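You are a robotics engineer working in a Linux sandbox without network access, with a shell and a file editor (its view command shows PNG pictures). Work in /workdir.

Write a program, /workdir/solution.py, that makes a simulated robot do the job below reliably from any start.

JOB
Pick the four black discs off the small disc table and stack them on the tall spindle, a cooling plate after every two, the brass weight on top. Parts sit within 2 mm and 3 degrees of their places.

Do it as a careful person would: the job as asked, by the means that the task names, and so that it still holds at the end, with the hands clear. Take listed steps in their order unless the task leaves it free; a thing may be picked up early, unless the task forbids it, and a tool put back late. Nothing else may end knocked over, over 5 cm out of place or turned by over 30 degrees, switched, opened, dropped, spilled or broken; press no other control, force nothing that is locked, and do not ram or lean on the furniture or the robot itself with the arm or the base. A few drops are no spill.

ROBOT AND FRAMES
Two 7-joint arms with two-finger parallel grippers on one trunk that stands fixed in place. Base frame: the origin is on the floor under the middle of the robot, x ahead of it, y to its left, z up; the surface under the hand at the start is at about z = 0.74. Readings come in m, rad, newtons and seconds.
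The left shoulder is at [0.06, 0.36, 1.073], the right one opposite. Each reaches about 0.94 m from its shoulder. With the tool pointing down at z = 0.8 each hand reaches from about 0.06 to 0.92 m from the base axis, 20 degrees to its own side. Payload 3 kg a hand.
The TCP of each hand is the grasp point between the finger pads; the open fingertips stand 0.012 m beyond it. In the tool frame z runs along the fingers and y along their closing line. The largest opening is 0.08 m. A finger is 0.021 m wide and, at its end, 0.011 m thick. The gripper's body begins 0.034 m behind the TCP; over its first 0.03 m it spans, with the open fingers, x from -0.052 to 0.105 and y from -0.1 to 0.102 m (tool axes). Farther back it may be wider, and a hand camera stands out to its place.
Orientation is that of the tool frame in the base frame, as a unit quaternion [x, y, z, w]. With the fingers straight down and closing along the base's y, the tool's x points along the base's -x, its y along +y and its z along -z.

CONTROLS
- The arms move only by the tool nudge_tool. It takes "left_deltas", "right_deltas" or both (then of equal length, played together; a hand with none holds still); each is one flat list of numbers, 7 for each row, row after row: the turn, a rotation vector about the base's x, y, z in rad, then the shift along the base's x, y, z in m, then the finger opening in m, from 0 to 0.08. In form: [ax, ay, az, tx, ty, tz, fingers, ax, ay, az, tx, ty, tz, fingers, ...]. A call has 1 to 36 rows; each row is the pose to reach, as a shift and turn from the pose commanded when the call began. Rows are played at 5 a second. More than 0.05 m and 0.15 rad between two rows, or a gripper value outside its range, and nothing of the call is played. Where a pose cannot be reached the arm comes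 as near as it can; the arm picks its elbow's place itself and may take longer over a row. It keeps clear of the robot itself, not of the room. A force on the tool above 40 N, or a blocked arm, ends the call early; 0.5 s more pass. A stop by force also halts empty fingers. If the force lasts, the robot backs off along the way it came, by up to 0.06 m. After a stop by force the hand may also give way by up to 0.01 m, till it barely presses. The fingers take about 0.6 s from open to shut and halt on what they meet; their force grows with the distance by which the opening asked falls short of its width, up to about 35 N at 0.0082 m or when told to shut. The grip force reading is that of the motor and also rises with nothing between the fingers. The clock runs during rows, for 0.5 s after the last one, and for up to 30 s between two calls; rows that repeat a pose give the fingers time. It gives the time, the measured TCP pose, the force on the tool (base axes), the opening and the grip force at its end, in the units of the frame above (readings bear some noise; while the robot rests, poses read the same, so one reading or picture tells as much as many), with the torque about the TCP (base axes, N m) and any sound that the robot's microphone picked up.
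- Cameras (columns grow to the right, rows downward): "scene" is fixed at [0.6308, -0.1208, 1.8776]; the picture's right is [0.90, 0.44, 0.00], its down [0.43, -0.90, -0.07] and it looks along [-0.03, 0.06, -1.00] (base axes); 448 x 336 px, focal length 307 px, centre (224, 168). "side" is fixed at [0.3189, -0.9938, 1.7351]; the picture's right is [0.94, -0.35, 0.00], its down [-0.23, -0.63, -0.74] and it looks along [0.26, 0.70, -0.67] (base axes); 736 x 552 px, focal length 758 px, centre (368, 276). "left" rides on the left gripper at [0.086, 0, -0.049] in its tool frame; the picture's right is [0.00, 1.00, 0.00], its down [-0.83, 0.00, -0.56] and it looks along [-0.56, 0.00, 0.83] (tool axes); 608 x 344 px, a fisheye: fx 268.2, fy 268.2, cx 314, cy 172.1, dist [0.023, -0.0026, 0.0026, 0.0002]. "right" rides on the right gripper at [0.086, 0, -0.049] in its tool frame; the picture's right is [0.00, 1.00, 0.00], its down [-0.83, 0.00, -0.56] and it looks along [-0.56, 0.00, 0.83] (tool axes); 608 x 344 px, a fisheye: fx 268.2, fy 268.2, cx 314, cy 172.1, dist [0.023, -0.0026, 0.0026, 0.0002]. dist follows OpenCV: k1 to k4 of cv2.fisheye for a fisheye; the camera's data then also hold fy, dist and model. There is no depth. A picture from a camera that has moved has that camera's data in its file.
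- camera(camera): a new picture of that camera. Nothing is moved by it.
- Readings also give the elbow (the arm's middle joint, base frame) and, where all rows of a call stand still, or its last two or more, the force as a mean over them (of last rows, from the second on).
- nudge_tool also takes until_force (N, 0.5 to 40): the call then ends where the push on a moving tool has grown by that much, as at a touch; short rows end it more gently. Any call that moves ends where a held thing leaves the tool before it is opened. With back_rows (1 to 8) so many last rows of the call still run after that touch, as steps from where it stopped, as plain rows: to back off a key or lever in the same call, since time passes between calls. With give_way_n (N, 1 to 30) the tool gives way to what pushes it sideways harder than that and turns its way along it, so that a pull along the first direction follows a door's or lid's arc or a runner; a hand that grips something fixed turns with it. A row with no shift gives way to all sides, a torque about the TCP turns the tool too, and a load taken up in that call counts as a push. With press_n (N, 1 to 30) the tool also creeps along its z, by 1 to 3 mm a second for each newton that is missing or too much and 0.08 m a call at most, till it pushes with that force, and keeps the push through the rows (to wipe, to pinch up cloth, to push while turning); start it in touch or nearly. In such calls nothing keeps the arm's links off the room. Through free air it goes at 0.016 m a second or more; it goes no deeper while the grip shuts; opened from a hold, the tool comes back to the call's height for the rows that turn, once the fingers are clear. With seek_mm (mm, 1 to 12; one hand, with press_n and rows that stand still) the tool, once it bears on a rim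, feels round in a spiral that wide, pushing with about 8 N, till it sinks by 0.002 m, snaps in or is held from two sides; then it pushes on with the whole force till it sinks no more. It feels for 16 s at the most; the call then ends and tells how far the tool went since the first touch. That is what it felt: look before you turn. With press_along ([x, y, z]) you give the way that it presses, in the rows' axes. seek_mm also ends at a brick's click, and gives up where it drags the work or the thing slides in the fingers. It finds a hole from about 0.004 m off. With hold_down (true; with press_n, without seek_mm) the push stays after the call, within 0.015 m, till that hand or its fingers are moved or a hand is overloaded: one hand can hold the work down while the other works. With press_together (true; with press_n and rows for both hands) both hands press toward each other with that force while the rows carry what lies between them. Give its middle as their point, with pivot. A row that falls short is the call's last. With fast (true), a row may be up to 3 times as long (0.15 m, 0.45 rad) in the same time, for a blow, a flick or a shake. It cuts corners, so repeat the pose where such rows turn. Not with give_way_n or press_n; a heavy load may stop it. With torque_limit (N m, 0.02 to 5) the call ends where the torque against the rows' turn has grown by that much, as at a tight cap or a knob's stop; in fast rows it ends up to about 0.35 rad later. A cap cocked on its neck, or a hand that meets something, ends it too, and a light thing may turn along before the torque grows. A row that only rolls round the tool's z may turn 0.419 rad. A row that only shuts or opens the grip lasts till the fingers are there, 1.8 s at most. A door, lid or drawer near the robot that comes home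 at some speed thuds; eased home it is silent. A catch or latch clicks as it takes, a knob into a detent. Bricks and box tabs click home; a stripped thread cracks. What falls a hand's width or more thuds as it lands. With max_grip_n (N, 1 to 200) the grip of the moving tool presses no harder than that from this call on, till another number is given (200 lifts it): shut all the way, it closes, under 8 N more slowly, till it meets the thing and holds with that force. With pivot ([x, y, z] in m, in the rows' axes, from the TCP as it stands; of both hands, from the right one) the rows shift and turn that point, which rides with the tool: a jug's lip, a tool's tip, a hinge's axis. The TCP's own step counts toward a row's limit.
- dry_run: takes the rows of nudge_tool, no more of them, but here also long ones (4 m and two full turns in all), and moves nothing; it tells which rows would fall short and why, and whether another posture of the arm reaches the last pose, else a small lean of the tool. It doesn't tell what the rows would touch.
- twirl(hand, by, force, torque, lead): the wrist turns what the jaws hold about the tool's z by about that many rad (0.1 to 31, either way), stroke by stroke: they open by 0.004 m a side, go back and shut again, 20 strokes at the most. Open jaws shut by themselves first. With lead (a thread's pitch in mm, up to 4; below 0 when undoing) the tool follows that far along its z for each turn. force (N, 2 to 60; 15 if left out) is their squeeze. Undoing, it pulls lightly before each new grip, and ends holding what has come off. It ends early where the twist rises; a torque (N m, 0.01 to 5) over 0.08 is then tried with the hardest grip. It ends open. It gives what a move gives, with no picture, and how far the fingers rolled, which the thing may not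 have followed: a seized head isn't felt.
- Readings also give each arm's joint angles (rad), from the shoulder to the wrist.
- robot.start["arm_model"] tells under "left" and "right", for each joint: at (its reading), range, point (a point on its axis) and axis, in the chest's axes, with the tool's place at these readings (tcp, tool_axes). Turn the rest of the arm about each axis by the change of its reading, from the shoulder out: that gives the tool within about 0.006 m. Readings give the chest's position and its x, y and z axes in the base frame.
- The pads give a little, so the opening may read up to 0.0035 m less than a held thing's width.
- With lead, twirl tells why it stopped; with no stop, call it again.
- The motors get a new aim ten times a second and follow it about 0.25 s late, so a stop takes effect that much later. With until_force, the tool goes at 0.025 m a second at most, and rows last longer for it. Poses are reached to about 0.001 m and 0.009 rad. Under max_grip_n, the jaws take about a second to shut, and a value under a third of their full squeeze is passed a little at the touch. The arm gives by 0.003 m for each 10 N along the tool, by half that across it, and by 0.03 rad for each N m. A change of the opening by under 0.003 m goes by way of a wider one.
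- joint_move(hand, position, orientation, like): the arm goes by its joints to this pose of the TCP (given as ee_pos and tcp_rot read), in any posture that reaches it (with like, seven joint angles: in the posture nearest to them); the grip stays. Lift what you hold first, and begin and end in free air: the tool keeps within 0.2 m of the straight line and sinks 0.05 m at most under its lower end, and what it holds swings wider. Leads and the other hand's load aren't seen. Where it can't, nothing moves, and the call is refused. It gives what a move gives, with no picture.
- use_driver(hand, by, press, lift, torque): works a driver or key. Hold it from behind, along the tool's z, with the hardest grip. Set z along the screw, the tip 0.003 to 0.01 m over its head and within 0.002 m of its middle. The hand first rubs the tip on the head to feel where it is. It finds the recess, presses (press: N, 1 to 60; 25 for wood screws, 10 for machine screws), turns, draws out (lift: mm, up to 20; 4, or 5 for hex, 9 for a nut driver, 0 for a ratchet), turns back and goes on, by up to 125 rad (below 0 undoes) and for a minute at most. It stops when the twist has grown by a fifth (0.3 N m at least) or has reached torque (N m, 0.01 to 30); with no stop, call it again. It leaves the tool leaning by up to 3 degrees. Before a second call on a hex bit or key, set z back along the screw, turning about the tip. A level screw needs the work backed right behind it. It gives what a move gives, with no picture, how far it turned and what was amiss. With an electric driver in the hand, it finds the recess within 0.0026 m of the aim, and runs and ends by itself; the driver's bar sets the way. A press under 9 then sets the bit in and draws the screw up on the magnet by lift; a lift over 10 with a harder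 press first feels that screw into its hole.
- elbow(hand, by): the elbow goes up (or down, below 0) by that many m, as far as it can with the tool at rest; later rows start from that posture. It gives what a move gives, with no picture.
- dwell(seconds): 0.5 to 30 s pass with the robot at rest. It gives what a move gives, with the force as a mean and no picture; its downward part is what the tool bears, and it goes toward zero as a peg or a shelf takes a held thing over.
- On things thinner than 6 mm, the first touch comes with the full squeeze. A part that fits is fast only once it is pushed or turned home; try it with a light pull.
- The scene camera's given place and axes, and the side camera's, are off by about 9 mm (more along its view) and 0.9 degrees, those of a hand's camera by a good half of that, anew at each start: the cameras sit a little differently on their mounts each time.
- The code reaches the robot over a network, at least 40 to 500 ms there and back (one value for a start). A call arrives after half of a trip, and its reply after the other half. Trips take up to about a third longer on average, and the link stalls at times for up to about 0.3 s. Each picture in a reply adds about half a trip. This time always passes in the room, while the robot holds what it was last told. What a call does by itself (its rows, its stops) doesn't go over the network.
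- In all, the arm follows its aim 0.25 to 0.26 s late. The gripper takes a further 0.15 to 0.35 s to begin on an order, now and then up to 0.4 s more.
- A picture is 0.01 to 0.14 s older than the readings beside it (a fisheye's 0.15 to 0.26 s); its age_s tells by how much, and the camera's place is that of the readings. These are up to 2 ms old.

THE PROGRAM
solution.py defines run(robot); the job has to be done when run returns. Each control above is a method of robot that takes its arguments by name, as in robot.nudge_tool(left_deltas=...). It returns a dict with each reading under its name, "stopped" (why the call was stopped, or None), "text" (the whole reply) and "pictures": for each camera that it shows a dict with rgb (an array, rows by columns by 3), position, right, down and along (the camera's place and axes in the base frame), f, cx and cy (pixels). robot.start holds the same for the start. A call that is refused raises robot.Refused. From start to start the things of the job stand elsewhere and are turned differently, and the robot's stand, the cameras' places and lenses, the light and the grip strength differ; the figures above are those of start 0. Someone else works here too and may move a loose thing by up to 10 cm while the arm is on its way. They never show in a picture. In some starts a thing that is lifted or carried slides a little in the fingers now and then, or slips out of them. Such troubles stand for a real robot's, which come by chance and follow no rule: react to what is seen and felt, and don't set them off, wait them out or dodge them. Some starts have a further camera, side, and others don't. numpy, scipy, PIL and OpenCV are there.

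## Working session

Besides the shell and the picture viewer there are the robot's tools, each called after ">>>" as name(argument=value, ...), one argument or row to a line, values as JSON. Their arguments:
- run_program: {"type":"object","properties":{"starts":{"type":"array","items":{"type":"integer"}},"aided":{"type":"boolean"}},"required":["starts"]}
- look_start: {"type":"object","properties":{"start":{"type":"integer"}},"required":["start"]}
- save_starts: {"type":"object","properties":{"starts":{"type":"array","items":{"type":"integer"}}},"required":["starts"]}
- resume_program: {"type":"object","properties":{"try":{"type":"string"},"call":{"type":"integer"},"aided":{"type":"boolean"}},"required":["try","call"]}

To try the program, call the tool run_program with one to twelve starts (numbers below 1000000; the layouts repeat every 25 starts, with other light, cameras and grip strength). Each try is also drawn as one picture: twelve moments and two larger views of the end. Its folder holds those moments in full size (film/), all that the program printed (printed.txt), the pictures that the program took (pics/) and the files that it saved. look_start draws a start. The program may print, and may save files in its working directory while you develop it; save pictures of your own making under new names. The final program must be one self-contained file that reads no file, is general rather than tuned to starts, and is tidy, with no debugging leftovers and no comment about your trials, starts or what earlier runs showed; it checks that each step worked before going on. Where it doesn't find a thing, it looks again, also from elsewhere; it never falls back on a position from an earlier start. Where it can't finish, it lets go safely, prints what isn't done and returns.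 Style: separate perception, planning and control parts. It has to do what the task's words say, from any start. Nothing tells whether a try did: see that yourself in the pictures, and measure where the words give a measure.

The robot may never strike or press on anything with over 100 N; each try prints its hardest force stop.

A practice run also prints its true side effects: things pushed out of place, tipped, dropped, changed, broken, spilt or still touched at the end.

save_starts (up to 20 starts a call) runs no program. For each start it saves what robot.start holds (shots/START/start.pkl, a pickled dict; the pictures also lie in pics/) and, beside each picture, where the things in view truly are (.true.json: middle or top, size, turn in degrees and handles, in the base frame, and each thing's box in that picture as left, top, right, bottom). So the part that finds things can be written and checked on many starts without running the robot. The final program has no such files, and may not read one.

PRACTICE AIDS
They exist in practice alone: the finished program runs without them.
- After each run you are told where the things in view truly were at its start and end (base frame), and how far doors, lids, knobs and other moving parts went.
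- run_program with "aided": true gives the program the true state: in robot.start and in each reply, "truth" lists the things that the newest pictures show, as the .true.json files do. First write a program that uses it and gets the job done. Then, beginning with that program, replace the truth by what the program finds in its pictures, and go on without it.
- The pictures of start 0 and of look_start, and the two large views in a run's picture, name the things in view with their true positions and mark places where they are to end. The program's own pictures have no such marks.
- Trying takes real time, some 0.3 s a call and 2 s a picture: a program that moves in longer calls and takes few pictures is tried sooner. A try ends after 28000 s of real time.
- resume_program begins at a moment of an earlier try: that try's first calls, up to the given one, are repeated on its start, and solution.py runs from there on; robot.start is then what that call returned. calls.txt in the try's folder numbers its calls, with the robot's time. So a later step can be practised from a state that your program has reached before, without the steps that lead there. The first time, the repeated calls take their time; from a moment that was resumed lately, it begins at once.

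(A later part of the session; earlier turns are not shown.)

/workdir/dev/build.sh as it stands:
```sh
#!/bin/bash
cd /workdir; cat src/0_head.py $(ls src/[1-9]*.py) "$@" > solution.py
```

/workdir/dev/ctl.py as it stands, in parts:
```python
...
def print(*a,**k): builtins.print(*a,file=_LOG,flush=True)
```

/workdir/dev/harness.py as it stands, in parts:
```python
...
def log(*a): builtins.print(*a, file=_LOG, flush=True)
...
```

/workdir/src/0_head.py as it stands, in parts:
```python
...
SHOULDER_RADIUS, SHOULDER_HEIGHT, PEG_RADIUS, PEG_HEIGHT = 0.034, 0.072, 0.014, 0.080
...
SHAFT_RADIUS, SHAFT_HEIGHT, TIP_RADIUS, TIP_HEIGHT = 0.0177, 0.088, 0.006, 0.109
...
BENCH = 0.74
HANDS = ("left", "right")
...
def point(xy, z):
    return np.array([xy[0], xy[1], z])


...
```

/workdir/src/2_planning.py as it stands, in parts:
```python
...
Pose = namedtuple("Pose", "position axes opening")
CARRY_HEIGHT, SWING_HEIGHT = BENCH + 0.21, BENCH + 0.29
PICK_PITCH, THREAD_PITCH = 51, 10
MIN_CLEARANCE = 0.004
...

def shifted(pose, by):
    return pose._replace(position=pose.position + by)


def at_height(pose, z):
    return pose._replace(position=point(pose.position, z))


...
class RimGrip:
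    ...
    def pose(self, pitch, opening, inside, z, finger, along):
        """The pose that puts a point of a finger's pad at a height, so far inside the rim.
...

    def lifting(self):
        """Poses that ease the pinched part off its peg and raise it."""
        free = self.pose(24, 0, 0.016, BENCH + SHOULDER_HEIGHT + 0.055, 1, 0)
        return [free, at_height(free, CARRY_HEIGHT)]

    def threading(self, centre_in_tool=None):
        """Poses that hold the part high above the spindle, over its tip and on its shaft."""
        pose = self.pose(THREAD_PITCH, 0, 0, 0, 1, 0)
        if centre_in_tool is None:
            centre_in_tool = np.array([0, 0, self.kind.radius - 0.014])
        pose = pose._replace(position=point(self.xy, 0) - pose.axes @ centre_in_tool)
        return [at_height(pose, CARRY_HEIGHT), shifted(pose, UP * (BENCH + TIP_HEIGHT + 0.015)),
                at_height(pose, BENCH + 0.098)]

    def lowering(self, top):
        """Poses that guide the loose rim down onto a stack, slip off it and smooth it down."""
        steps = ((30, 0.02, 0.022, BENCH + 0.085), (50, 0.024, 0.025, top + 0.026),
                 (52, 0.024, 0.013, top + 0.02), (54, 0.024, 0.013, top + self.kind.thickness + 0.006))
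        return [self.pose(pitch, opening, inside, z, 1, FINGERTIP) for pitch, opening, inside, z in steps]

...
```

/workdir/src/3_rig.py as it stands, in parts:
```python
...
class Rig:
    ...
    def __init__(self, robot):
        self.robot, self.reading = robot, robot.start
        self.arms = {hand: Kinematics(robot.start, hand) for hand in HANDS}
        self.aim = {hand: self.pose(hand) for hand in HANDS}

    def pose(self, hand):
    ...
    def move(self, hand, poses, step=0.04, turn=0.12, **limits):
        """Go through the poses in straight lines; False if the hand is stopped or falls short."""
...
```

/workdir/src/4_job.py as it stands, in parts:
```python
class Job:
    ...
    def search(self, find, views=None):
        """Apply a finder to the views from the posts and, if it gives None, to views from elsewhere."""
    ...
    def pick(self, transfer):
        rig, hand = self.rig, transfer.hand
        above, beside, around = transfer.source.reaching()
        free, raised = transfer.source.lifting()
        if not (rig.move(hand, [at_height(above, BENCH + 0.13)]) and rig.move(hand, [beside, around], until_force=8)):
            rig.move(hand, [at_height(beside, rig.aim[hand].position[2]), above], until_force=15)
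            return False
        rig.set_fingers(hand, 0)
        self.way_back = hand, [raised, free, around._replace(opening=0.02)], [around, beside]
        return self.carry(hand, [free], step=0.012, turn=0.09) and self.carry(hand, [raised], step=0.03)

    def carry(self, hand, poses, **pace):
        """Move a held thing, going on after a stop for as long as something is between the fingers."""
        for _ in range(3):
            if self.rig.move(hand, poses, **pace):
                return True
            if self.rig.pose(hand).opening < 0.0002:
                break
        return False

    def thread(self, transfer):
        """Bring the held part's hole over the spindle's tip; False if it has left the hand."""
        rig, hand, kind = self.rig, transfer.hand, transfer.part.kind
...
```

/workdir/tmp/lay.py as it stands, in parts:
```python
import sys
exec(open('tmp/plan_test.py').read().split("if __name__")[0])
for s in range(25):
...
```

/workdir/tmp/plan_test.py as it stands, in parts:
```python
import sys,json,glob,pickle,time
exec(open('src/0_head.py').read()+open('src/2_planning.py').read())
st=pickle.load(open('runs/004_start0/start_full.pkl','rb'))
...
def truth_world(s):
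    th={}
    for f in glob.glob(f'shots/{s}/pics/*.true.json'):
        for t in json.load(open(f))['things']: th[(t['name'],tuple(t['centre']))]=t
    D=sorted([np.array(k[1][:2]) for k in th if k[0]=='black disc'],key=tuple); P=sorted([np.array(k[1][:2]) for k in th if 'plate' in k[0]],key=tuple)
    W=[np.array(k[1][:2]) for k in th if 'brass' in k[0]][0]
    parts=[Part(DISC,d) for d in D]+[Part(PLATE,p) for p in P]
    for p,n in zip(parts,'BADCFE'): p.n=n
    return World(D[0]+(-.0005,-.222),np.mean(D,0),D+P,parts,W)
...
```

View /workdir/runs/022_start14/film.png

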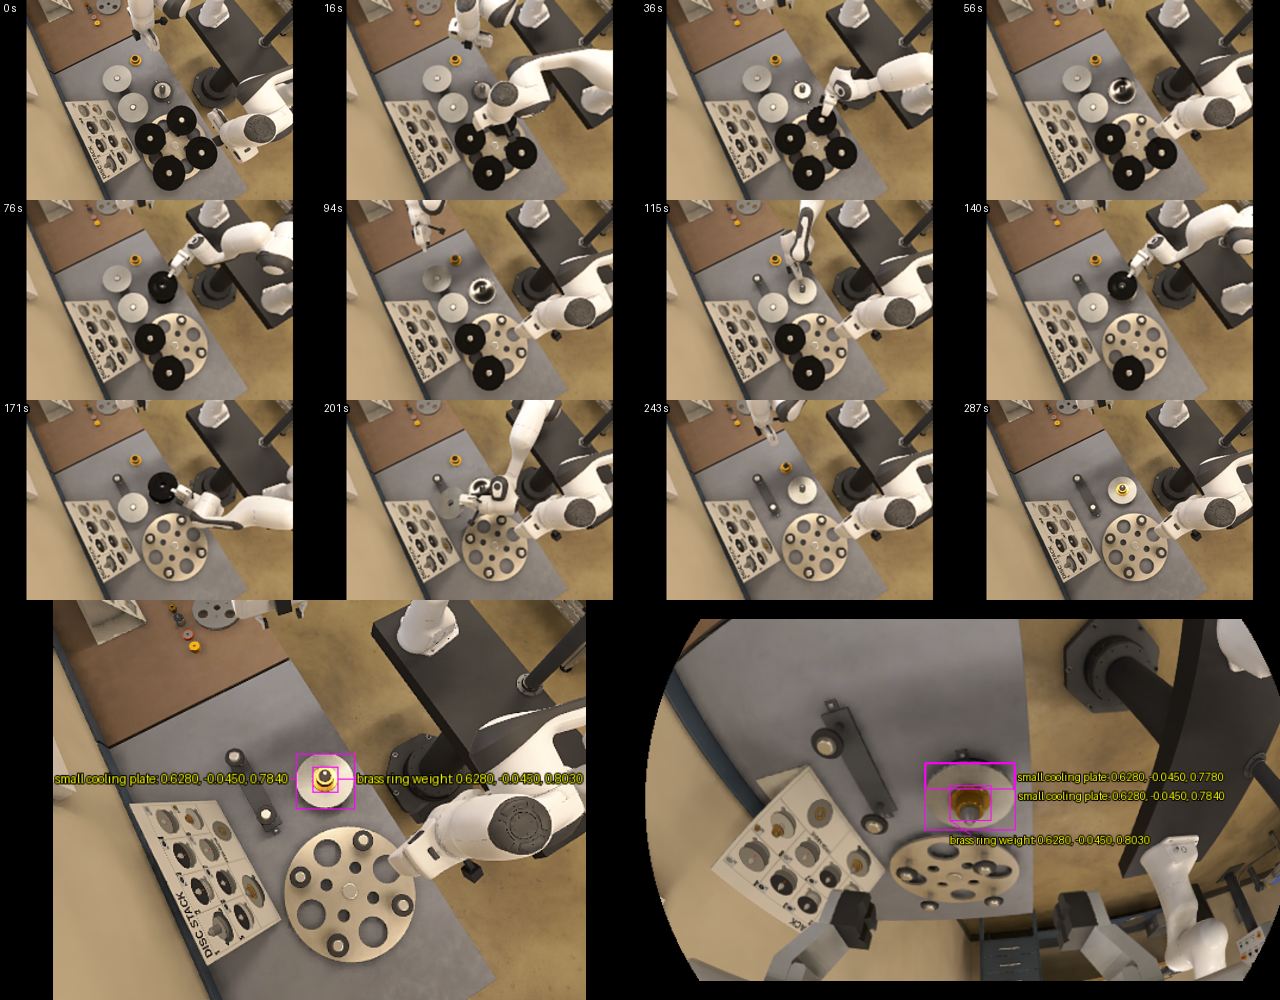

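```bash
cd /workdir && cat > dev/sum.py <<'E'
import sys,re,glob
for d in sys.argv[1:]:
    try: L=open(d+'/log.txt').read().split('\n')
    except Exception as e: print(d,e); continue
    out=[]; depth=[]; sup={}; last=[]; cur=None; maxf=0
    for l in L:
        m=re.search(r' o([\d.]+) g(\d+) \|(\w+).* in\((\S+) (\S+) (\S+)\)',l)
        f=re.search(r' F\((\S+) (\S+) (\S+)\)',l)
        if f: maxf=max(maxf,sum(float(x)**2 for x in f.groups())**.5)
        if l.startswith('---'): cur=[]; depth.append(cur)
        elif m and cur is not None and int(m[2])>3 and (0.1<float(m[1])<4 and m[3]!='brass' or m[3]=='brass' and float(m[1])>45): cur.append(int(m[6]))
        s=re.search(r'support ([\d.]+)/',l)
        if s: last.append(float(s[1]))
        if l.startswith('   * '):
            n=l.split()[1]
            if last: sup[n]=min(sup.get(n,1),last[-1])
            last=[]
        if re.search('WEIGHT|REFUSED|Error|>>|short|STOP|\* \w+ (None|False)',l): out.append('    [%d] '%len(depth)+re.sub(r'stopped in |\(\w+ hand\): |; the commanded.*','',l)[:190])
    print(d[5:],' '.join('%d-%d'%(c[0],max(c)) if c else '-' for c in depth),'F%d'%maxf,'sup',*['%.2f'%v for v in sup.values()])
    for o in out[:int(14)]: print(o)
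E
python3 dev/sum.py runs/022*
```

```text
022_start14 72-73 72-72 76-78 72-72 73-74 77-77 - 11-12 F14 sup 0.77 0.74 0.84 0.81 0.86
    [5] 101 ln t174 (0.597 0.020 0.838) p10 F(-2 -0 1) o0.9 g27 |black (0.629 -0.046 0.826) t9 in(3 -0 74) STOP row 1 the force on the tool changed by as much as was asked
    [7]    WEIGHT MOVED [ 0.673 -0.327  0.757] [ 0.637 -0.243  0.757]
022_start15 73-74 76-76 76-78 76-78 73-87 79-81 10-10 F18 sup 0.81 0.75 0.87 0.82 0.87
    [3] 65 rn t108 (0.471 -0.142 0.847) p9 F(1 -2 -1) o2.7 g43 |small (0.527 -0.192 0.836) t9 in(1 0 76) STOP row 1 the force on the tool changed by as much as was asked
    [5] 101 ln t169 (0.443 -0.204 0.843) p9 F(3 0 2) o0.9 g43 |black (0.527 -0.194 0.831) t7 in(1 2 86) STOP row 2 the force on the tool changed by as much as was asked
    [7] 138 rn t236 (0.527 -0.195 0.819) p90 F(1 0 -5) o53.8 g43 |black (0.528 -0.195 0.775) t0 in(-1 -0 44) STOP row 1 the force on the tool changed by as much as was asked/workdir/dev/sum.py:18: SyntaxWarning: invalid escape sequence '\*'
  if re.search('WEIGHT|REFUSED|Error|>>|short|STOP|\* \w+ (None|False)',l): out.append('    [%d] '%len(depth)+re.sub(r'stopped in |\(\w+ hand\): |; the commanded.*','',l)[:190])
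```

>>> run_program(
  starts=[16,17,18,19,20,21,22,23,24,25,26,27],
  aided=true,
)

```text
start 16: the program ran to its end; ended at 251 s after 143 calls; force stops 0; side effects: none; picture: runs/023_start16/film.png
truly, at the start (base frame, m): black disc middle [0.579, 0.284, 0.813], turned -90.0 degrees; black disc middle [0.579, 0.077, 0.813], turned -90.0 degrees; small cooling plate middle [0.786, -0.13, 0.813], turned -90.0 degrees; black disc middle [0.786, 0.284, 0.813], turned -90.0 degrees; black disc middle [0.786, 0.077, 0.813], turned -90.0 degrees; small cooling plate middle [0.786, -0.34, 0.813], turned -90.0 degrees; brass ring weight middle [0.534, -0.292, 0.757], turned -176.0 degrees
truly, at the end (base frame, m): black disc middle [0.578, -0.145, 0.776], turned -128.0 degrees; black disc middle [0.578, -0.144, 0.775], turned -108.0 degrees; small cooling plate middle [0.578, -0.145, 0.778], turned -86.0 degrees; black disc middle [0.578, -0.144, 0.782], turned -131.0 degrees; black disc middle [0.578, -0.145, 0.781], turned -112.0 degrees; small cooling plate middle [0.578, -0.145, 0.784], turned -60.0 degrees; brass ring weight middle [0.578, -0.144, 0.803], turned -179.0 degrees
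Done: four discs, two cooling plates and the brass weight are on the spindle.

start 17: the program ran to its end; ended at 280 s after 143 calls; force stops 0; side effects: none; picture: runs/023_start17/film.png
truly, at the start (base frame, m): black disc middle [0.529, 0.384, 0.813], turned -90.0 degrees; black disc middle [0.529, 0.177, 0.813], turned -90.0 degrees; small cooling plate middle [0.736, -0.03, 0.813], turned -90.0 degrees; black disc middle [0.736, 0.384, 0.813], turned -90.0 degrees; black disc middle [0.736, 0.177, 0.813], turned -90.0 degrees; small cooling plate middle [0.736, -0.24, 0.813], turned -90.0 degrees; brass ring weight middle [0.616, -0.198, 0.757], turned 168.0 degrees
truly, at the end (base frame, m): black disc middle [0.528, -0.045, 0.781], turned -140.0 degrees; black disc middle [0.528, -0.045, 0.775], turned -116.0 degrees; small cooling plate middle [0.528, -0.045, 0.784], turned -70.0 degrees; black disc middle [0.528, -0.045, 0.782], turned -133.0 degrees; black disc middle [0.528, -0.045, 0.776], turned -116.0 degrees; small cooling plate middle [0.528, -0.045, 0.778], turned -75.0 degrees; brass ring weight middle [0.528, -0.044, 0.803], turned 168.0 degrees
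Done: four discs, two cooling plates and the brass weight are on the spindle.

start 18: the program ran to its end; ended at 248 s after 143 calls; force stops 0; side effects: none; picture: runs/023_start18/film.png
truly, at the start (base frame, m): black disc middle [0.529, 0.334, 0.813], turned -90.0 degrees; black disc middle [0.529, 0.127, 0.813], turned -90.0 degrees; small cooling plate middle [0.736, -0.08, 0.813], turned -90.0 degrees; black disc middle [0.736, 0.334, 0.813], turned -90.0 degrees; black disc middle [0.736, 0.127, 0.813], turned -90.0 degrees; small cooling plate middle [0.736, -0.29, 0.813], turned -90.0 degrees; brass ring weight middle [0.507, -0.325, 0.757], turned -30.0 degrees
truly, at the end (base frame, m): black disc middle [0.528, -0.095, 0.776], turned -136.0 degrees; black disc middle [0.528, -0.094, 0.775], turned -108.0 degrees; small cooling plate middle [0.528, -0.095, 0.778], turned -80.0 degrees; black disc middle [0.528, -0.095, 0.782], turned -141.0 degrees; black disc middle [0.528, -0.095, 0.781], turned -115.0 degrees; small cooling plate middle [0.528, -0.095, 0.784], turned -99.0 degrees; brass ring weight middle [0.528, -0.095, 0.803], turned -30.0 degrees
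Done: four discs, two cooling plates and the brass weight are on the spindle.

start 19: the program ran to its end; ended at 317 s after 156 calls; force stops 0; side effects: none; picture: runs/023_start19/film.png
truly, at the start (base frame, m): black disc middle [0.529, 0.283, 0.813], turned -90.0 degrees; black disc middle [0.529, 0.076, 0.813], turned -90.0 degrees; small cooling plate middle [0.736, -0.13, 0.813], turned -90.0 degrees; black disc middle [0.736, 0.283, 0.813], turned -90.0 degrees; black disc middle [0.736, 0.076, 0.813], turned -90.0 degrees; small cooling plate middle [0.736, -0.34, 0.813], turned -90.0 degrees; brass ring weight middle [0.551, -0.337, 0.757], turned -35.0 degrees
truly, at the end (base frame, m): black disc middle [0.528, -0.145, 0.776], turned -136.0 degrees; black disc middle [0.528, -0.145, 0.775], turned -107.0 degrees; small cooling plate middle [0.528, -0.145, 0.778], turned -87.0 degrees; black disc middle [0.528, -0.145, 0.782], turned -134.0 degrees; black disc middle [0.528, -0.145, 0.781], turned -115.0 degrees; small cooling plate middle [0.528, -0.145, 0.784], turned -53.0 degrees; brass ring weight middle [0.528, -0.145, 0.803], turned -48.0 degrees
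Done: four discs, two cooling plates and the brass weight are on the spindle.

start 20: the program ran to its end; ended at 261 s after 155 calls; force stops 0; side effects: none; picture: runs/023_start20/film.png
truly, at the start (base frame, m): black disc middle [0.529, 0.384, 0.813], turned -90.0 degrees; black disc middle [0.529, 0.177, 0.813], turned -90.0 degrees; small cooling plate middle [0.736, -0.03, 0.813], turned -90.0 degrees; black disc middle [0.736, 0.384, 0.813], turned -90.0 degrees; black disc middle [0.736, 0.177, 0.813], turned -90.0 degrees; small cooling plate middle [0.736, -0.24, 0.813], turned -90.0 degrees; brass ring weight middle [0.503, -0.235, 0.757], turned 106.0 degrees
truly, at the end (base frame, m): black disc middle [0.528, -0.045, 0.776], turned -138.0 degrees; black disc middle [0.528, -0.045, 0.775], turned -115.0 degrees; small cooling plate middle [0.528, -0.045, 0.778], turned -72.0 degrees; black disc middle [0.528, -0.045, 0.782], turned -133.0 degrees; black disc middle [0.528, -0.045, 0.781], turned -116.0 degrees; small cooling plate middle [0.822, -0.258, 0.783], turned -89.0 degrees; brass ring weight middle [0.503, -0.235, 0.757], turned 106.0 degrees
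Stopped: a cooling plate has fallen. Not stacked: cooling plate, brass weight.

start 21: the program ran to its end; ended at 256 s after 143 calls; force stops 0; side effects: none; picture: runs/023_start21/film.png
truly, at the start (base frame, m): black disc middle [0.529, 0.334, 0.813], turned -90.0 degrees; black disc middle [0.529, 0.127, 0.813], turned -90.0 degrees; small cooling plate middle [0.736, -0.08, 0.813], turned -90.0 degrees; black disc middle [0.736, 0.334, 0.813], turned -90.0 degrees; black disc middle [0.736, 0.127, 0.813], turned -90.0 degrees; small cooling plate middle [0.736, -0.29, 0.813], turned -90.0 degrees; brass ring weight middle [0.551, -0.261, 0.757], turned 121.0 degrees
truly, at the end (base frame, m): black disc middle [0.528, -0.095, 0.776], turned -136.0 degrees; black disc middle [0.528, -0.095, 0.775], turned -109.0 degrees; small cooling plate middle [0.528, -0.095, 0.778], turned -77.0 degrees; black disc middle [0.528, -0.095, 0.782], turned -141.0 degrees; black disc middle [0.528, -0.095, 0.781], turned -111.0 degrees; small cooling plate middle [0.528, -0.095, 0.784], turned -86.0 degrees; brass ring weight middle [0.528, -0.095, 0.803], turned 121.0 degrees
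Done: four discs, two cooling plates and the brass weight are on the spindle.

start 22: the program ran to its end; ended at 290 s after 143 calls; force stops 0; side effects: none; picture: runs/023_start22/film.png
truly, at the start (base frame, m): black disc middle [0.579, 0.383, 0.813], turned -90.0 degrees; black disc middle [0.579, 0.176, 0.813], turned -90.0 degrees; small cooling plate middle [0.786, -0.03, 0.813], turned -90.0 degrees; black disc middle [0.786, 0.383, 0.813], turned -90.0 degrees; black disc middle [0.786, 0.176, 0.813], turned -90.0 degrees; small cooling plate middle [0.786, -0.24, 0.813], turned -90.0 degrees; brass ring weight middle [0.657, -0.234, 0.757], turned -160.0 degrees
truly, at the end (base frame, m): black disc middle [0.578, -0.045, 0.776], turned -128.0 degrees; black disc middle [0.578, -0.045, 0.775], turned -109.0 degrees; small cooling plate middle [0.578, -0.045, 0.784], turned -79.0 degrees; black disc middle [0.578, -0.045, 0.782], turned -129.0 degrees; black disc middle [0.578, -0.045, 0.781], turned -114.0 degrees; small cooling plate middle [0.578, -0.045, 0.778], turned -74.0 degrees; brass ring weight middle [0.578, -0.045, 0.803], turned -156.0 degrees
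Done: four discs, two cooling plates and the brass weight are on the spindle.

start 23: the program ran to its end; ended at 276 s after 143 calls; force stops 0; side effects: none; picture: runs/023_start23/film.png
truly, at the start (base frame, m): black disc middle [0.529, 0.233, 0.813], turned -90.0 degrees; black disc middle [0.529, 0.026, 0.813], turned -90.0 degrees; small cooling plate middle [0.736, -0.18, 0.813], turned -90.0 degrees; black disc middle [0.736, 0.233, 0.813], turned -90.0 degrees; black disc middle [0.736, 0.026, 0.813], turned -90.0 degrees; small cooling plate middle [0.736, -0.39, 0.813], turned -90.0 degrees; brass ring weight middle [0.671, -0.106, 0.757], turned -153.0 degrees
truly, at the end (base frame, m): black disc middle [0.528, -0.195, 0.776], turned -136.0 degrees; black disc middle [0.528, -0.195, 0.775], turned -107.0 degrees; small cooling plate middle [0.528, -0.195, 0.784], turned -91.0 degrees; black disc middle [0.528, -0.195, 0.782], turned -130.0 degrees; black disc middle [0.528, -0.195, 0.781], turned -117.0 degrees; small cooling plate middle [0.528, -0.195, 0.778], turned -64.0 degrees; brass ring weight middle [0.528, -0.195, 0.803], turned -153.0 degrees
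Done: four discs, two cooling plates and the brass weight are on the spindle.

start 24: the program ran to its end; ended at 295 s after 143 calls; force stops 0; side effects: none; picture: runs/023_start24/film.png
truly, at the start (base frame, m): black disc middle [0.529, 0.434, 0.813], turned -90.0 degrees; black disc middle [0.529, 0.227, 0.813], turned -90.0 degrees; small cooling plate middle [0.736, 0.02, 0.813], turned -90.0 degrees; black disc middle [0.736, 0.434, 0.813], turned -90.0 degrees; black disc middle [0.736, 0.227, 0.813], turned -90.0 degrees; small cooling plate middle [0.736, -0.19, 0.813], turned -90.0 degrees; brass ring weight middle [0.49, -0.151, 0.757], turned -57.0 degrees
truly, at the end (base frame, m): black disc middle [0.528, 0.005, 0.781], turned -137.0 degrees; black disc middle [0.528, 0.005, 0.775], turned -117.0 degrees; small cooling plate middle [0.528, 0.005, 0.778], turned -68.0 degrees; black disc middle [0.528, 0.005, 0.782], turned -133.0 degrees; black disc middle [0.528, 0.005, 0.776], turned -117.0 degrees; small cooling plate middle [0.528, 0.005, 0.784], turned -89.0 degrees; brass ring weight middle [0.527, 0.005, 0.803], turned -57.0 degrees
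Done: four discs, two cooling plates and the brass weight are on the spindle.

start 25: the program ran to its end; ended at 259 s after 143 calls; force stops 0; side effects: none; picture: runs/023_start25/film.png
truly, at the start (base frame, m): black disc middle [0.579, 0.284, 0.813], turned -90.0 degrees; black disc middle [0.579, 0.077, 0.813], turned -90.0 degrees; small cooling plate middle [0.786, -0.13, 0.813], turned -90.0 degrees; black disc middle [0.786, 0.284, 0.813], turned -90.0 degrees; black disc middle [0.786, 0.077, 0.813], turned -90.0 degrees; small cooling plate middle [0.786, -0.34, 0.813], turned -90.0 degrees; brass ring weight middle [0.66, -0.035, 0.757], turned -172.0 degrees
truly, at the end (base frame, m): black disc middle [0.578, -0.144, 0.776], turned -129.0 degrees; black disc middle [0.578, -0.144, 0.775], turned -107.0 degrees; small cooling plate middle [0.578, -0.145, 0.784], turned -68.0 degrees; black disc middle [0.578, -0.145, 0.781], turned -129.0 degrees; black disc middle [0.578, -0.145, 0.782], turned -121.0 degrees; small cooling plate middle [0.578, -0.145, 0.778], turned -64.0 degrees; brass ring weight middle [0.578, -0.145, 0.803], turned -171.0 degrees
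Done: four discs, two cooling plates and the brass weight are on the spindle.

start 26: the program ran to its end; ended at 325 s after 143 calls; force stops 0; side effects: none; picture: runs/023_start26/film.png
truly, at the start (base frame, m): black disc middle [0.629, 0.384, 0.813], turned -90.0 degrees; black disc middle [0.629, 0.177, 0.813], turned -90.0 degrees; small cooling plate middle [0.836, -0.03, 0.813], turned -90.0 degrees; black disc middle [0.836, 0.384, 0.813], turned -90.0 degrees; black disc middle [0.836, 0.177, 0.813], turned -90.0 degrees; small cooling plate middle [0.836, -0.24, 0.813], turned -90.0 degrees; brass ring weight middle [0.745, -0.177, 0.757], turned 58.0 degrees
truly, at the end (base frame, m): black disc middle [0.628, -0.045, 0.776], turned -127.0 degrees; black disc middle [0.628, -0.045, 0.775], turned -106.0 degrees; small cooling plate middle [0.628, -0.045, 0.784], turned -76.0 degrees; black disc middle [0.628, -0.045, 0.782], turned -99.0 degrees; black disc middle [0.628, -0.045, 0.781], turned -114.0 degrees; small cooling plate middle [0.628, -0.045, 0.778], turned -67.0 degrees; brass ring weight middle [0.628, -0.045, 0.803], turned 57.0 degrees
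Done: four discs, two cooling plates and the brass weight are on the spindle.

start 27: the program ran to its end; ended at 257 s after 144 calls; force stops 0; side effects: none; picture: runs/023_start27/film.png
truly, at the start (base frame, m): black disc middle [0.529, 0.284, 0.813], turned -90.0 degrees; black disc middle [0.529, 0.077, 0.813], turned -90.0 degrees; small cooling plate middle [0.736, -0.13, 0.813], turned -90.0 degrees; black disc middle [0.736, 0.284, 0.813], turned -90.0 degrees; black disc middle [0.736, 0.077, 0.813], turned -90.0 degrees; small cooling plate middle [0.736, -0.34, 0.813], turned -90.0 degrees; brass ring weight middle [0.462, -0.277, 0.757], turned 68.0 degrees
truly, at the end (base frame, m): black disc middle [0.528, -0.145, 0.776], turned -136.0 degrees; black disc middle [0.528, -0.145, 0.775], turned -108.0 degrees; small cooling plate middle [0.528, -0.145, 0.778], turned -86.0 degrees; black disc middle [0.528, -0.145, 0.782], turned -131.0 degrees; black disc middle [0.528, -0.145, 0.781], turned -115.0 degrees; small cooling plate middle [0.528, -0.145, 0.784], turned -55.0 degrees; brass ring weight middle [0.528, -0.145, 0.803], turned 69.0 degrees
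Done: four discs, two cooling plates and the brass weight are on the spindle.
```

```bash
cd /workdir && sed -i "s/re.search('WEIGHT/re.search(r'WEIGHT/" dev/sum.py && python3 dev/sum.py runs/023* | grep -v "as much as was asked"; grep -A9 -e "--- cool" runs/023_start20/log.txt | tail -10 | cut -c1-230
```

```text
023_start16 75-80 71-71 78-78 75-75 72-73 80-81 13-16 F18 sup 0.77 0.83 0.81 0.88 0.86
023_start17 71-74 73-74 76-76 71-71 72-72 75-77 11-12 F11 sup 0.73 0.86 0.87 0.87 0.85
023_start18 74-75 72-73 85-85 72-73 75-75 76-77 10-11 F20 sup 0.75 0.85 0.87 0.77 0.85
023_start19 74-75 73-74 75-76 74-75 77-77 78-78 12-12 11-13 F19 sup 0.76 0.81 0.83 0.85 0.74
    [7] 134 rn t260 (0.550 -0.340 0.897) p90 F(0 -1 -1) o43.5 g0 |brass (0.549 -0.334 0.757) t0 in(4 5 140) >>heard: thud
023_start20 71-71 75-75 77-78 76-76 71-71 79-79 F15 sup 0.90 0.86 0.83 0.19
    [6] 116 rn t204 (0.659 -0.210 0.950) p24 F(-1 -0 0) o0.0 g20 STOP row 2 the held thing left the tool
    [6]    * find_waiting_part None 0.1s
    [6]    * find_waiting_part None 0.4s
    [6]    * find_waiting_part None 0.5s
023_start21 72-72 73-75 75-75 74-74 74-75 79-80 10-11 F17 sup 0.76 0.89 0.84 0.93 0.73
023_start22 72-74 71-72 76-78 72-79 73-79 77-78 11-12 F16 sup 0.72 0.88 0.87 0.85 0.86
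023_start23 72-78 75-78 78-79 73-73 74-75 82-83 10-10 F14 sup 0.70 0.71 0.83 0.82 0.74
023_start24 76-78 73-77 93-93 71-72 72-74 77-87 11-11 F12 sup 0.76 0.79 0.88 0.92 0.87
023_start25 71-75 72-72 80-81 74-74 75-79 90-91 13-13 F16 sup 0.78 0.85 0.85 0.82 0.83
    [7]    WEIGHT MOVED [ 0.658 -0.035  0.757] [ 0.704 -0.053  0.758]
023_start26 72-78 71-74 76-78 75-76 73-74 76-83 12-12 F12 sup 0.76 0.71 0.77 0.86 0.84
023_start27 77-77 73-73 78-84 75-75 70-76 76-77 10-11 F16 sup 0.76 0.85 0.88 0.81 0.87
    [1] 24 ln t39 (0.471 0.051 0.843) p37 F(2 2 7) o7.9 g33 |black (0.537 0.081 0.820) t18 in(-2 25 72) STOP row 5 the held thing left the tool
--- cooling plate right [ 0.7363 -0.2385] -1 -16 -22
111 rn t195 (0.647 -0.212 0.871) p51 F(-0 0 -0) o48.3 g0 |small (0.736 -0.240 0.813) t0 in(3 -35 104)
112 rn t199 (0.673 -0.218 0.817) p51 F(0 -1 -1) o48.3 g0 |small (0.736 -0.240 0.813) t0 in(4 -50 45)
113 rn t200 (0.671 -0.217 0.821) p49 F(-8 1 8) o27.8 g28 |small (0.737 -0.240 0.815) t4 in(4 -49 50)
114 rn t202 (0.663 -0.217 0.867) p24 F(0 0 -2) o3.0 g28 |small (0.731 -0.239 0.834) t24 in(3 0 79)
115 rn t203 (0.668 -0.216 0.949) p24 F(1 0 0) o0.0 g20
116 rn t204 (0.659 -0.210 0.950) p24 F(-1 -0 0) o0.0 g20 STOP stopped in row 2 (right hand): the held thing left the tool; the commanded pose is now the measured one
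117 rn t206 (0.660 -0.210 0.950) p24 F(1 -0 -0) o47.7 g0
118 rn t210 (0.659 -0.210 1.028) p24 F(1 -1 -0) o47.7 g0
119 rj t214 (0.478 -0.335 1.147) p79 F(1 0 0) o47.7 g0
```

View /workdir/runs/023_start20/film.png

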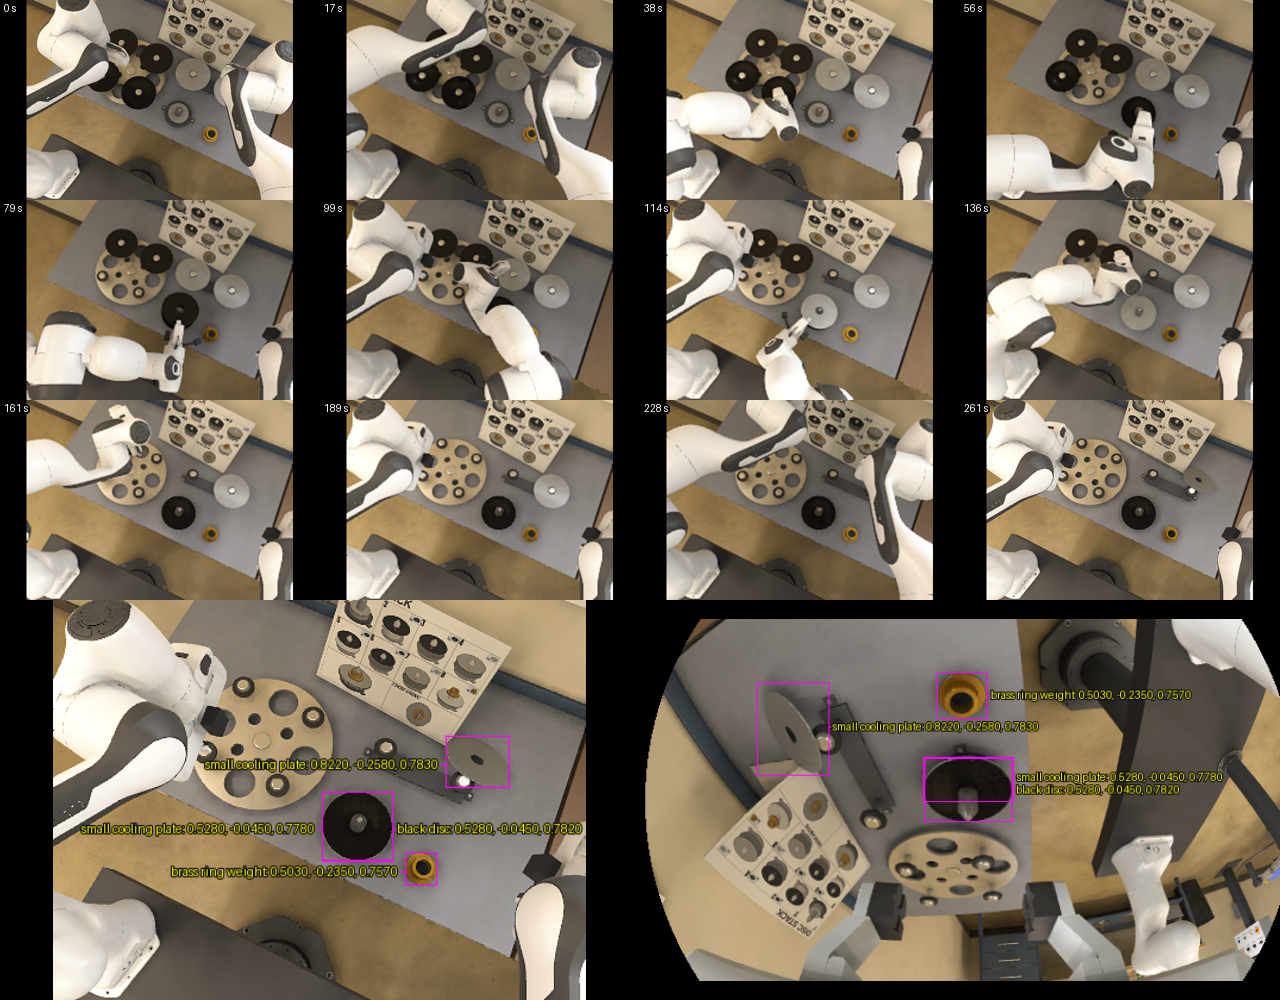

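```bash
cd /workdir && cat > dev/slides.py <<'E'
import sys,re
for d in sys.argv[1:]:
    prev=None; out=[]
    for l in open(d+'/log.txt'):
        if l.startswith('---'): prev=None
        m=re.search(r' t(\d+) \((\S+) (\S+) (\S+)\) p(-?\d+) .* o([\d.]+) g(\d+) \|(\w+).* in\((\S+) (\S+) (\S+)\)',l)
        if not m: continue
        o,g,x,z,p=float(m[6]),int(m[7]),int(m[9]),int(m[11]),int(m[5])
        if not(g>3 and (0.1<o<4 and m[8]!='brass' or m[8]=='brass' and o>45)): continue
        nominal={'black':73,'small':77,'brass':11}[m[8]]
        pz,pp,px=prev or (nominal+2,51,x)
        if abs(z-pz)>=3+(prev is None)*2 or abs(x-px)>=4: out.append('%s p%d>%d %+d%s'%(m[8][:2],pp,p,z-pz,' x%+d'%(x-px) if abs(x-px)>=3 else ''))
        prev=z,p,x
    if out: print(d[5:],' | '.join(out))
E
python3 dev/slides.py runs/022* runs/023*; grep -B6 -A3 thud runs/023_start19/log.txt | cut -c1-170;  grep -B6 -A12 MOVED runs/023_start25/log.txt | cut -c1-170
```

```text
022_start15 bl p10>10 +3 | bl p24>10 +13
023_start16 bl p24>10 +5 | bl p24>10 -2 x+4 | br p90>90 +5
023_start17 bl p24>10 -3 | bl p10>10 +4
023_start18 sm p51>24 +6
023_start19 bl p24>10 -3
023_start22 bl p24>24 +6 | bl p24>10 +6
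023_start23 bl p24>10 +5 | bl p24>10 +5 x+7 | bl p10>10 +0 x+4
023_start24 sm p51>24 +14 | bl p10>10 -4 | sm p24>10 +10
023_start25 sm p51>24 +11
023_start26 bl p24>24 +5 | sm p24>10 +6
023_start27 sm p24>10 +4 | bl p51>24 -5 | bl p24>10 +6
130 cam right
     fit [ 0.5504 -0.3387  0.7406] support 0.85/0.50
   * refind_weight [ 0.5508 -0.3389  0.74  ] 0.1s
131 rn t254 (0.550 -0.340 0.769) p90 F(-1 0 -0) o71.6 g0 |brass (0.551 -0.337 0.757) t0 in(1 3 12)
132 rn t256 (0.550 -0.340 0.769) p90 F(0 -0 0) o53.4 g45 |brass (0.549 -0.339 0.757) t0 in(1 0 12)
133 rn t258 (0.551 -0.339 0.770) p90 F(0 0 -4) o53.4 g45 |brass (0.550 -0.338 0.758) t0 in(2 0 12)
134 rn t260 (0.550 -0.340 0.897) p90 F(0 -1 -1) o43.5 g0 |brass (0.549 -0.334 0.757) t0 in(4 5 140) >>heard: thud
135 rn t262 (0.550 -0.340 0.896) p90 F(0 -1 0) o71.8 g0 |brass (0.549 -0.334 0.757) t0 in(4 5 140)
136 rn t268 (0.550 -0.340 1.033) p90 F(0 1 -0) o71.8 g0
137 rj t272 (0.476 -0.436 1.148) p79 F(0 0 -1) o71.8 g0
130 cam right
     fit [ 0.658  -0.0333  0.7406] support 0.82/0.50
   * refind_weight [ 0.6579 -0.0336  0.74  ] 0.1s
131 rn t229 (0.658 -0.034 0.769) p90 F(0 -0 1) o71.7 g0 |brass (0.660 -0.035 0.757) t0 in(-1 1 13)
132 rn t230 (0.658 -0.034 0.770) p90 F(-1 -2 3) o53.1 g31 |brass (0.658 -0.035 0.757) t0 in(-1 -1 13)
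133 rn t233 (0.703 -0.051 0.770) p90 F(0 -1 -4) o53.1 g31 |brass (0.704 -0.053 0.758) t0 in(-2 1 12)
   WEIGHT MOVED [ 0.658 -0.035  0.757] [ 0.704 -0.053  0.758]
134 rn t235 (0.705 -0.050 0.898) p90 F(0 -0 -4) o53.1 g31 |brass (0.705 -0.052 0.887) t0 in(-2 0 11)
135 cam right
     fit [ 0.7026 -0.051   0.871 ] support 0.83/0.50
   * find_held_weight [ 0.7027 -0.0511  0.871 ] 0.6s
136 rn t238 (0.579 -0.145 0.896) p90 F(0 0 -5) o53.1 g31 |brass (0.579 -0.146 0.885) t0 in(-1 0 11)
137 rn t242 (0.578 -0.143 0.825) p90 F(-0 3 -4) o53.1 g31 |black (0.578 -0.144 0.775) t0 in(-1 1 50)
138 rn t243 (0.579 -0.144 0.816) p90 F(1 4 -4) o53.1 g31 |black (0.578 -0.144 0.775) t0 in(0 -1 41)
139 rn t244 (0.579 -0.144 0.816) p90 F(-0 -1 0) o72.1 g0 |black (0.578 -0.144 0.775) t0 in(0 -1 41)
140 rn t254 (0.577 -0.146 1.028) p90 F(-0 0 1) o72.1 g0
141 rj t259 (0.525 -0.434 1.148) p79 F(-1 -0 0) o72.1 g0
142 cam left
143 cam right
```

```bash
cd /workdir && export OMP_NUM_THREADS=1 && python3 - <<'E'
s=open('src/2_planning.py').read()
s=s.replace("PICK_PITCH, THREAD_PITCH = 51, 10","PICK_PITCH, CARRY_PITCH, THREAD_PITCH = 51, 0, 10")
a=s.index("    def lifting(self):"); b=s.index("    def lowering(self, top):")
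s=s[:a]+'''    def lifting(self):
        """Poses that ease the pinched part off its peg, and raise it while bringing it level."""
        return [self.pose(24, 0, 0.016, BENCH + SHOULDER_HEIGHT + 0.055, 1, 0),
                self.pose(CARRY_PITCH, 0, 0.016, CARRY_HEIGHT, 1, 0)]

    def threading(self, centre_in_tool=None):
        """Poses that hold the part high above the spindle, over its tip and on its shaft."""
        if centre_in_tool is None:
            centre_in_tool = np.array([0, 0, self.kind.radius - 0.014])
        poses = []
        for pitch, z in ((CARRY_PITCH, CARRY_HEIGHT), (THREAD_PITCH / 2, BENCH + TIP_HEIGHT + 0.015), (THREAD_PITCH, 0)):
            axes = self.pose(pitch, 0, 0, 0, 1, 0).axes
            poses.append(Pose(point(self.xy, z) - axes @ centre_in_tool, axes, 0))
        return poses[:2] + [at_height(poses[2], BENCH + 0.098)]

'''+s[b:]
open('src/2_planning.py','w').write(s)
s=open('tmp/plan_test.py').read()
s=s.replace("W=[np.array(k[1][:2]) for k in th if 'brass' in k[0]][0]","W=[point(k[1],BENCH) for k in th if 'brass' in k[0]][0]")
open('tmp/plan_test.py','w').write(s)
E
python3 tmp/plan_test.py 0 2 4 6 8 10 12 14 16 18 20 22 24 > tmp/o1 2>&1 & python3 tmp/plan_test.py 1 3 5 7 9 11 13 15 17 19 21 23 > tmp/o2 2>&1; wait; cat tmp/o1 tmp/o2 | sort -n
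```

```text
0 9s Al+1 47>11 c10/17 m0.5|Bl+1 27>11 c10/18 m0.7|Fr+1 57>78 c10/19 m0.6|Cl+1 50>11 c8/22 m0.9|Dl+1 34>11 c5/24 m0.9|Er+1 61>78 c10/25 m0.6|Wr -90 c13 [ 47. -17.   3.]
1 13s Bl+1 38>20 c10/17 m0.8|Al+1 58>20 c10/18 m0.7|Fr+1 64>84 c10/18 m0.8|Dl+1 42>20 c10/22 m0.8|Cl-1 -54>-61 c10/17 m0.5|Er+1 -38>-27 c10/27 m0.6|Wr 0 c15 [0. 0. 3.]
2 10s Bl+1 24>8 c10/17 m0.6|Al-1 52>8 c10/18 m0.5|Er+1 -37>-31 c10/21 m0.5|Dl+1 33>8 c10/22 m1.0|Cl+1 49>8 c8/24 m0.9|Fr+1 -66>-31 c9/27 m0.5|Wr 40 c21 [0. 0. 3.]
3 10s Bl+1 25>11 c10/17 m0.7|Al+1 43>11 c10/18 m0.7|Er+1 -42>-39 c10/21 m0.7|Dl+1 32>11 c10/22 m0.6|Cl+1 46>11 c8/24 m0.7|Fr+1 53>54 c10/27 m0.5|Wr 49 c22 [0. 0. 3.]
4 10s Bl+1 40>15 c10/17 m0.5|Dl+1 40>15 c10/18 m0.8|Fr+1 66>95 c10/18 m0.7|Al-1 64>15 c10/22 m0.4|Cl+1 58>15 c8/24 m0.8|Er+1 -41>-22 c10/27 m0.6|Wr 20 c20 [0. 0. 3.]
5 12s Bl+1 38>20 c10/17 m0.8|Al+1 58>20 c10/18 m0.7|Er+1 -38>-26 c10/21 m0.6|Dl+1 42>20 c10/22 m0.8|Cl-1 -54>-61 c10/17 m0.5|Fr+1 76>85 c10/24 m0.7|Wr 0 c30 [0. 0. 3.]
6 12s Bl+1 38>20 c10/17 m0.8|Al+1 58>20 c10/18 m0.7|Er+1 -38>-26 c10/21 m0.6|Dl+1 42>20 c10/22 m0.8|Cl-1 -54>-61 c10/17 m0.5|Fr+1 64>55 c10/12 m0.5|Wr 49 c25 [0. 0. 3.]
7 10s Bl+1 40>15 c10/17 m0.5|Al-1 65>15 c10/18 m0.4|Fr+1 66>90 c10/19 m0.6|Cl+1 46>15 c8/22 m0.7|Dl-1 -65>-60 c9/19 m0.3|Er+1 64>90 c10/25 m0.6|Wl 80 c4 [50.  0. 18.]
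8 10s Bl+1 24>8 c10/17 m0.6|Al-1 52>8 c10/18 m0.5|Fr+1 57>80 c10/18 m0.5|Cl+1 49>8 c8/22 m0.9|Dl+1 33>8 c5/24 m1.0|Er+1 62>80 c10/25 m0.5|Wr 80 c9 [19. -7. 18.]
9 10s Bl+1 29>11 c10/17 m0.5|Dl+1 37>11 c10/18 m0.9|Fr+1 61>85 c10/14 m0.6|Al-1 58>11 c10/22 m0.4|Cl+1 65>11 c9/24 m0.9|Er+1 -39>-26 c10/27 m0.6|Wr 0 c30 [0. 0. 3.]
10 9s Bl+1 20>6 c10/17 m0.7|Al-1 46>6 c10/18 m0.5|Er+1 -41>-42 c10/17 m0.5|Dl+1 29>6 c10/22 m0.9|Cl+1 45>6 c8/24 m0.9|Fr+1 53>75 c10/26 m0.4|Wr 0 c30 [0. 0. 3.]
11 8s Al+1 47>11 c10/17 m0.5|Bl+1 27>11 c10/18 m0.7|Er+1 -38>-33 c10/21 m0.6|Dl+1 34>11 c10/22 m0.9|Cl+1 50>11 c8/24 m0.9|Fr+1 57>78 c10/25 m0.6|Wr 0 c30 [0. 0. 3.]
12 11s Bl+1 38>20 c10/17 m0.8|Al+1 58>20 c10/18 m0.7|Fr+1 64>73 c10/21 m0.7|Dl+1 42>20 c10/22 m0.8|Cl-1 -54>-61 c10/17 m0.5|Er+1 -38>-26 c10/27 m0.6|Wr 0 c30 [0. 0. 3.]
13 10s Bl+1 29>11 c10/17 m0.5|Dl+1 37>11 c10/18 m0.9|Fr+1 61>85 c10/18 m0.6|Al-1 58>11 c10/22 m0.4|Cl+1 65>11 c9/24 m0.9|Er+1 -39>-26 c10/27 m0.6|Wr 80 c15 [0. 0. 3.]
14 12s Bl+1 38>20 c10/17 m0.8|Al+1 58>20 c10/18 m0.7|Fr+1 64>79 c10/19 m0.8|Dl+1 42>20 c10/22 m0.8|Cl-1 -54>-61 c10/17 m0.5|Er+1 -38>-26 c10/27 m0.6|Wr 0 c30 [0. 0. 3.]
15 9s Bl+1 20>6 c10/17 m0.7|Al-1 46>6 c10/18 m0.5|Er+1 -41>-42 c10/17 m0.5|Dl+1 29>6 c10/22 m0.9|Cl+1 45>6 c8/24 m0.9|Fr+1 59>81 c10/25 m0.5|Wr 0 c30 [0. 0. 3.]
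16 8s Al+1 47>11 c10/17 m0.5|Bl+1 27>11 c10/18 m0.7|Er+1 -38>-33 c10/21 m0.6|Dl+1 34>11 c10/22 m0.9|Cl+1 50>11 c8/24 m0.9|Fr+1 -66>-33 c9/27 m0.6|Wr 49 c25 [0. 0. 3.]
17 10s Bl+1 40>15 c10/17 m0.5|Dl+1 40>15 c10/18 m0.8|Fr+1 66>84 c10/18 m0.6|Al-1 65>15 c10/22 m0.4|Cl+1 58>15 c8/24 m0.8|Er+1 -41>-21 c10/27 m0.6|Wr 0 c15 [0. 0. 3.]
18 10s Bl+1 29>11 c10/17 m0.5|Dl+1 37>11 c10/18 m0.9|Er+1 -39>-26 c10/21 m0.6|Al-1 58>11 c10/22 m0.4|Cl+1 65>11 c9/24 m0.9|Fr+1 -20>-26 c9/27 m0.5|Wr 0 c30 [0. 0. 3.]
19 9s Bl+1 24>8 c10/17 m0.6|Al-1 52>8 c10/18 m0.5|Er+1 -37>-31 c10/21 m0.5|Dl+1 33>8 c10/22 m1.0|Cl+1 49>8 c8/24 m0.9|Fr+1 57>68 c10/14 m0.3|Wr -40 c27 [0. 0. 3.]
20 9s Bl+1 40>15 c10/17 m0.5|Dl+1 40>15 c10/18 m0.8|Er+1 -41>-21 c10/21 m0.6|Al-1 65>15 c10/22 m0.4|Cl+1 58>15 c8/24 m0.8|Fr+1 -15>-21 c10/27 m0.5|Wr 40 c28 [0. 0. 3.]
21 10s Bl+1 29>11 c10/17 m0.5|Dl+1 37>11 c10/18 m0.9|Er+1 -39>-26 c10/21 m0.6|Al-1 58>11 c10/22 m0.4|Cl+1 65>11 c9/24 m0.9|Fr+1 61>61 c10/22 m0.3|Wr 70 c30 [0. 0. 3.]
22 11s Bl+1 36>17 c10/17 m0.6|Al+1 58>17 c10/18 m0.5|Fr+1 65>81 c10/18 m0.7|Dl+1 41>17 c10/22 m0.9|Cl+1 57>17 c8/24 m0.9|Er+1 -37>-24 c10/27 m0.7|Wr -10 c21 [0. 0. 3.]
23 8s Bl+1 20>6 c10/17 m0.7|Al-1 46>6 c10/18 m0.5|Fr+1 53>81 c10/18 m0.5|Dl+1 29>6 c10/22 m0.9|Cl+1 45>6 c8/24 m0.9|Er+1 -41>-42 c10/17 m0.5|Wr -60 c15 [0. 0. 3.]
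24 8s Bl-1 46>18 c10/17 m0.5|Dl+1 44>18 c10/18 m0.7|Er+1 -38>-17 c10/21 m0.7|Al-1 65>18 c10/22 m0.4|Cl+1 62>18 c8/24 m0.7|Fr+1 -17>-17 c10/27 m0.6|Wr 49 c28 [0. 0. 3.]
```

```bash
cd /workdir && python3 - <<'E'
s=open('src/4_job.py').read()
s=s.replace('''        return self.carry(hand, [free], step=0.012, turn=0.09) and self.carry(hand, [raised], step=0.03)
''','''        return self.carry(hand, [free, raised], step=0.016, turn=0.11)
''')
s=s.replace('''        for _ in range(3):
            if self.rig.move(hand, poses, **pace):
                return True
            if self.rig.pose(hand).opening < 0.0002:
                break
        return False
''','''        for _ in range(3):
            if self.rig.move(hand, poses, **pace):
                return True
            if self.rig.pose(hand).opening < 0.0002:
                break
            poses = poses[self.rig.passed:]
        return False
''')
open('src/4_job.py','w').write(s)
s=open('src/3_rig.py').read()
s=s.replace('''        self.aim = {hand: self.pose(hand) for hand in HANDS}
''','''        self.aim = {hand: self.pose(hand) for hand in HANDS}
''')
open('src/3_rig.py','w').write(s)
s=open('src/4_job.py').read()
s=s.replace('''        for _ in range(3):
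            if self.rig.move(hand, poses, **pace):
                return True
            if self.rig.pose(hand).opening < 0.0002:
                break
            poses = poses[self.rig.passed:]
        return False
''','''        for _ in range(3):
            start = self.rig.aim[hand]
            if self.rig.move(hand, poses, **pace):
                return True
            if self.rig.pose(hand).opening < 0.0002:
                break
            poses = still_ahead(start, poses, self.rig.aim[hand])
        return False
''')
open('src/4_job.py','w').write(s)
s=open('src/2_planning.py').read()
s=s.replace('''def shifted(pose, by):''','''def still_ahead(start, poses, reached):
    """Those of the poses that a hand on its way through them has not yet passed."""
    corners = [pose.position for pose in (start, *poses)]
    detours = [math.dist(a, reached.position) + math.dist(reached.position, b) - math.dist(a, b)
               for a, b in zip(corners, corners[1:])]
    return poses[int(np.argmin(detours)):]


def shifted(pose, by):''')
open('src/2_planning.py','w').write(s)
E
dev/build.sh dev/harness.py dev/spy_run.py
```

```text
(no output)
```

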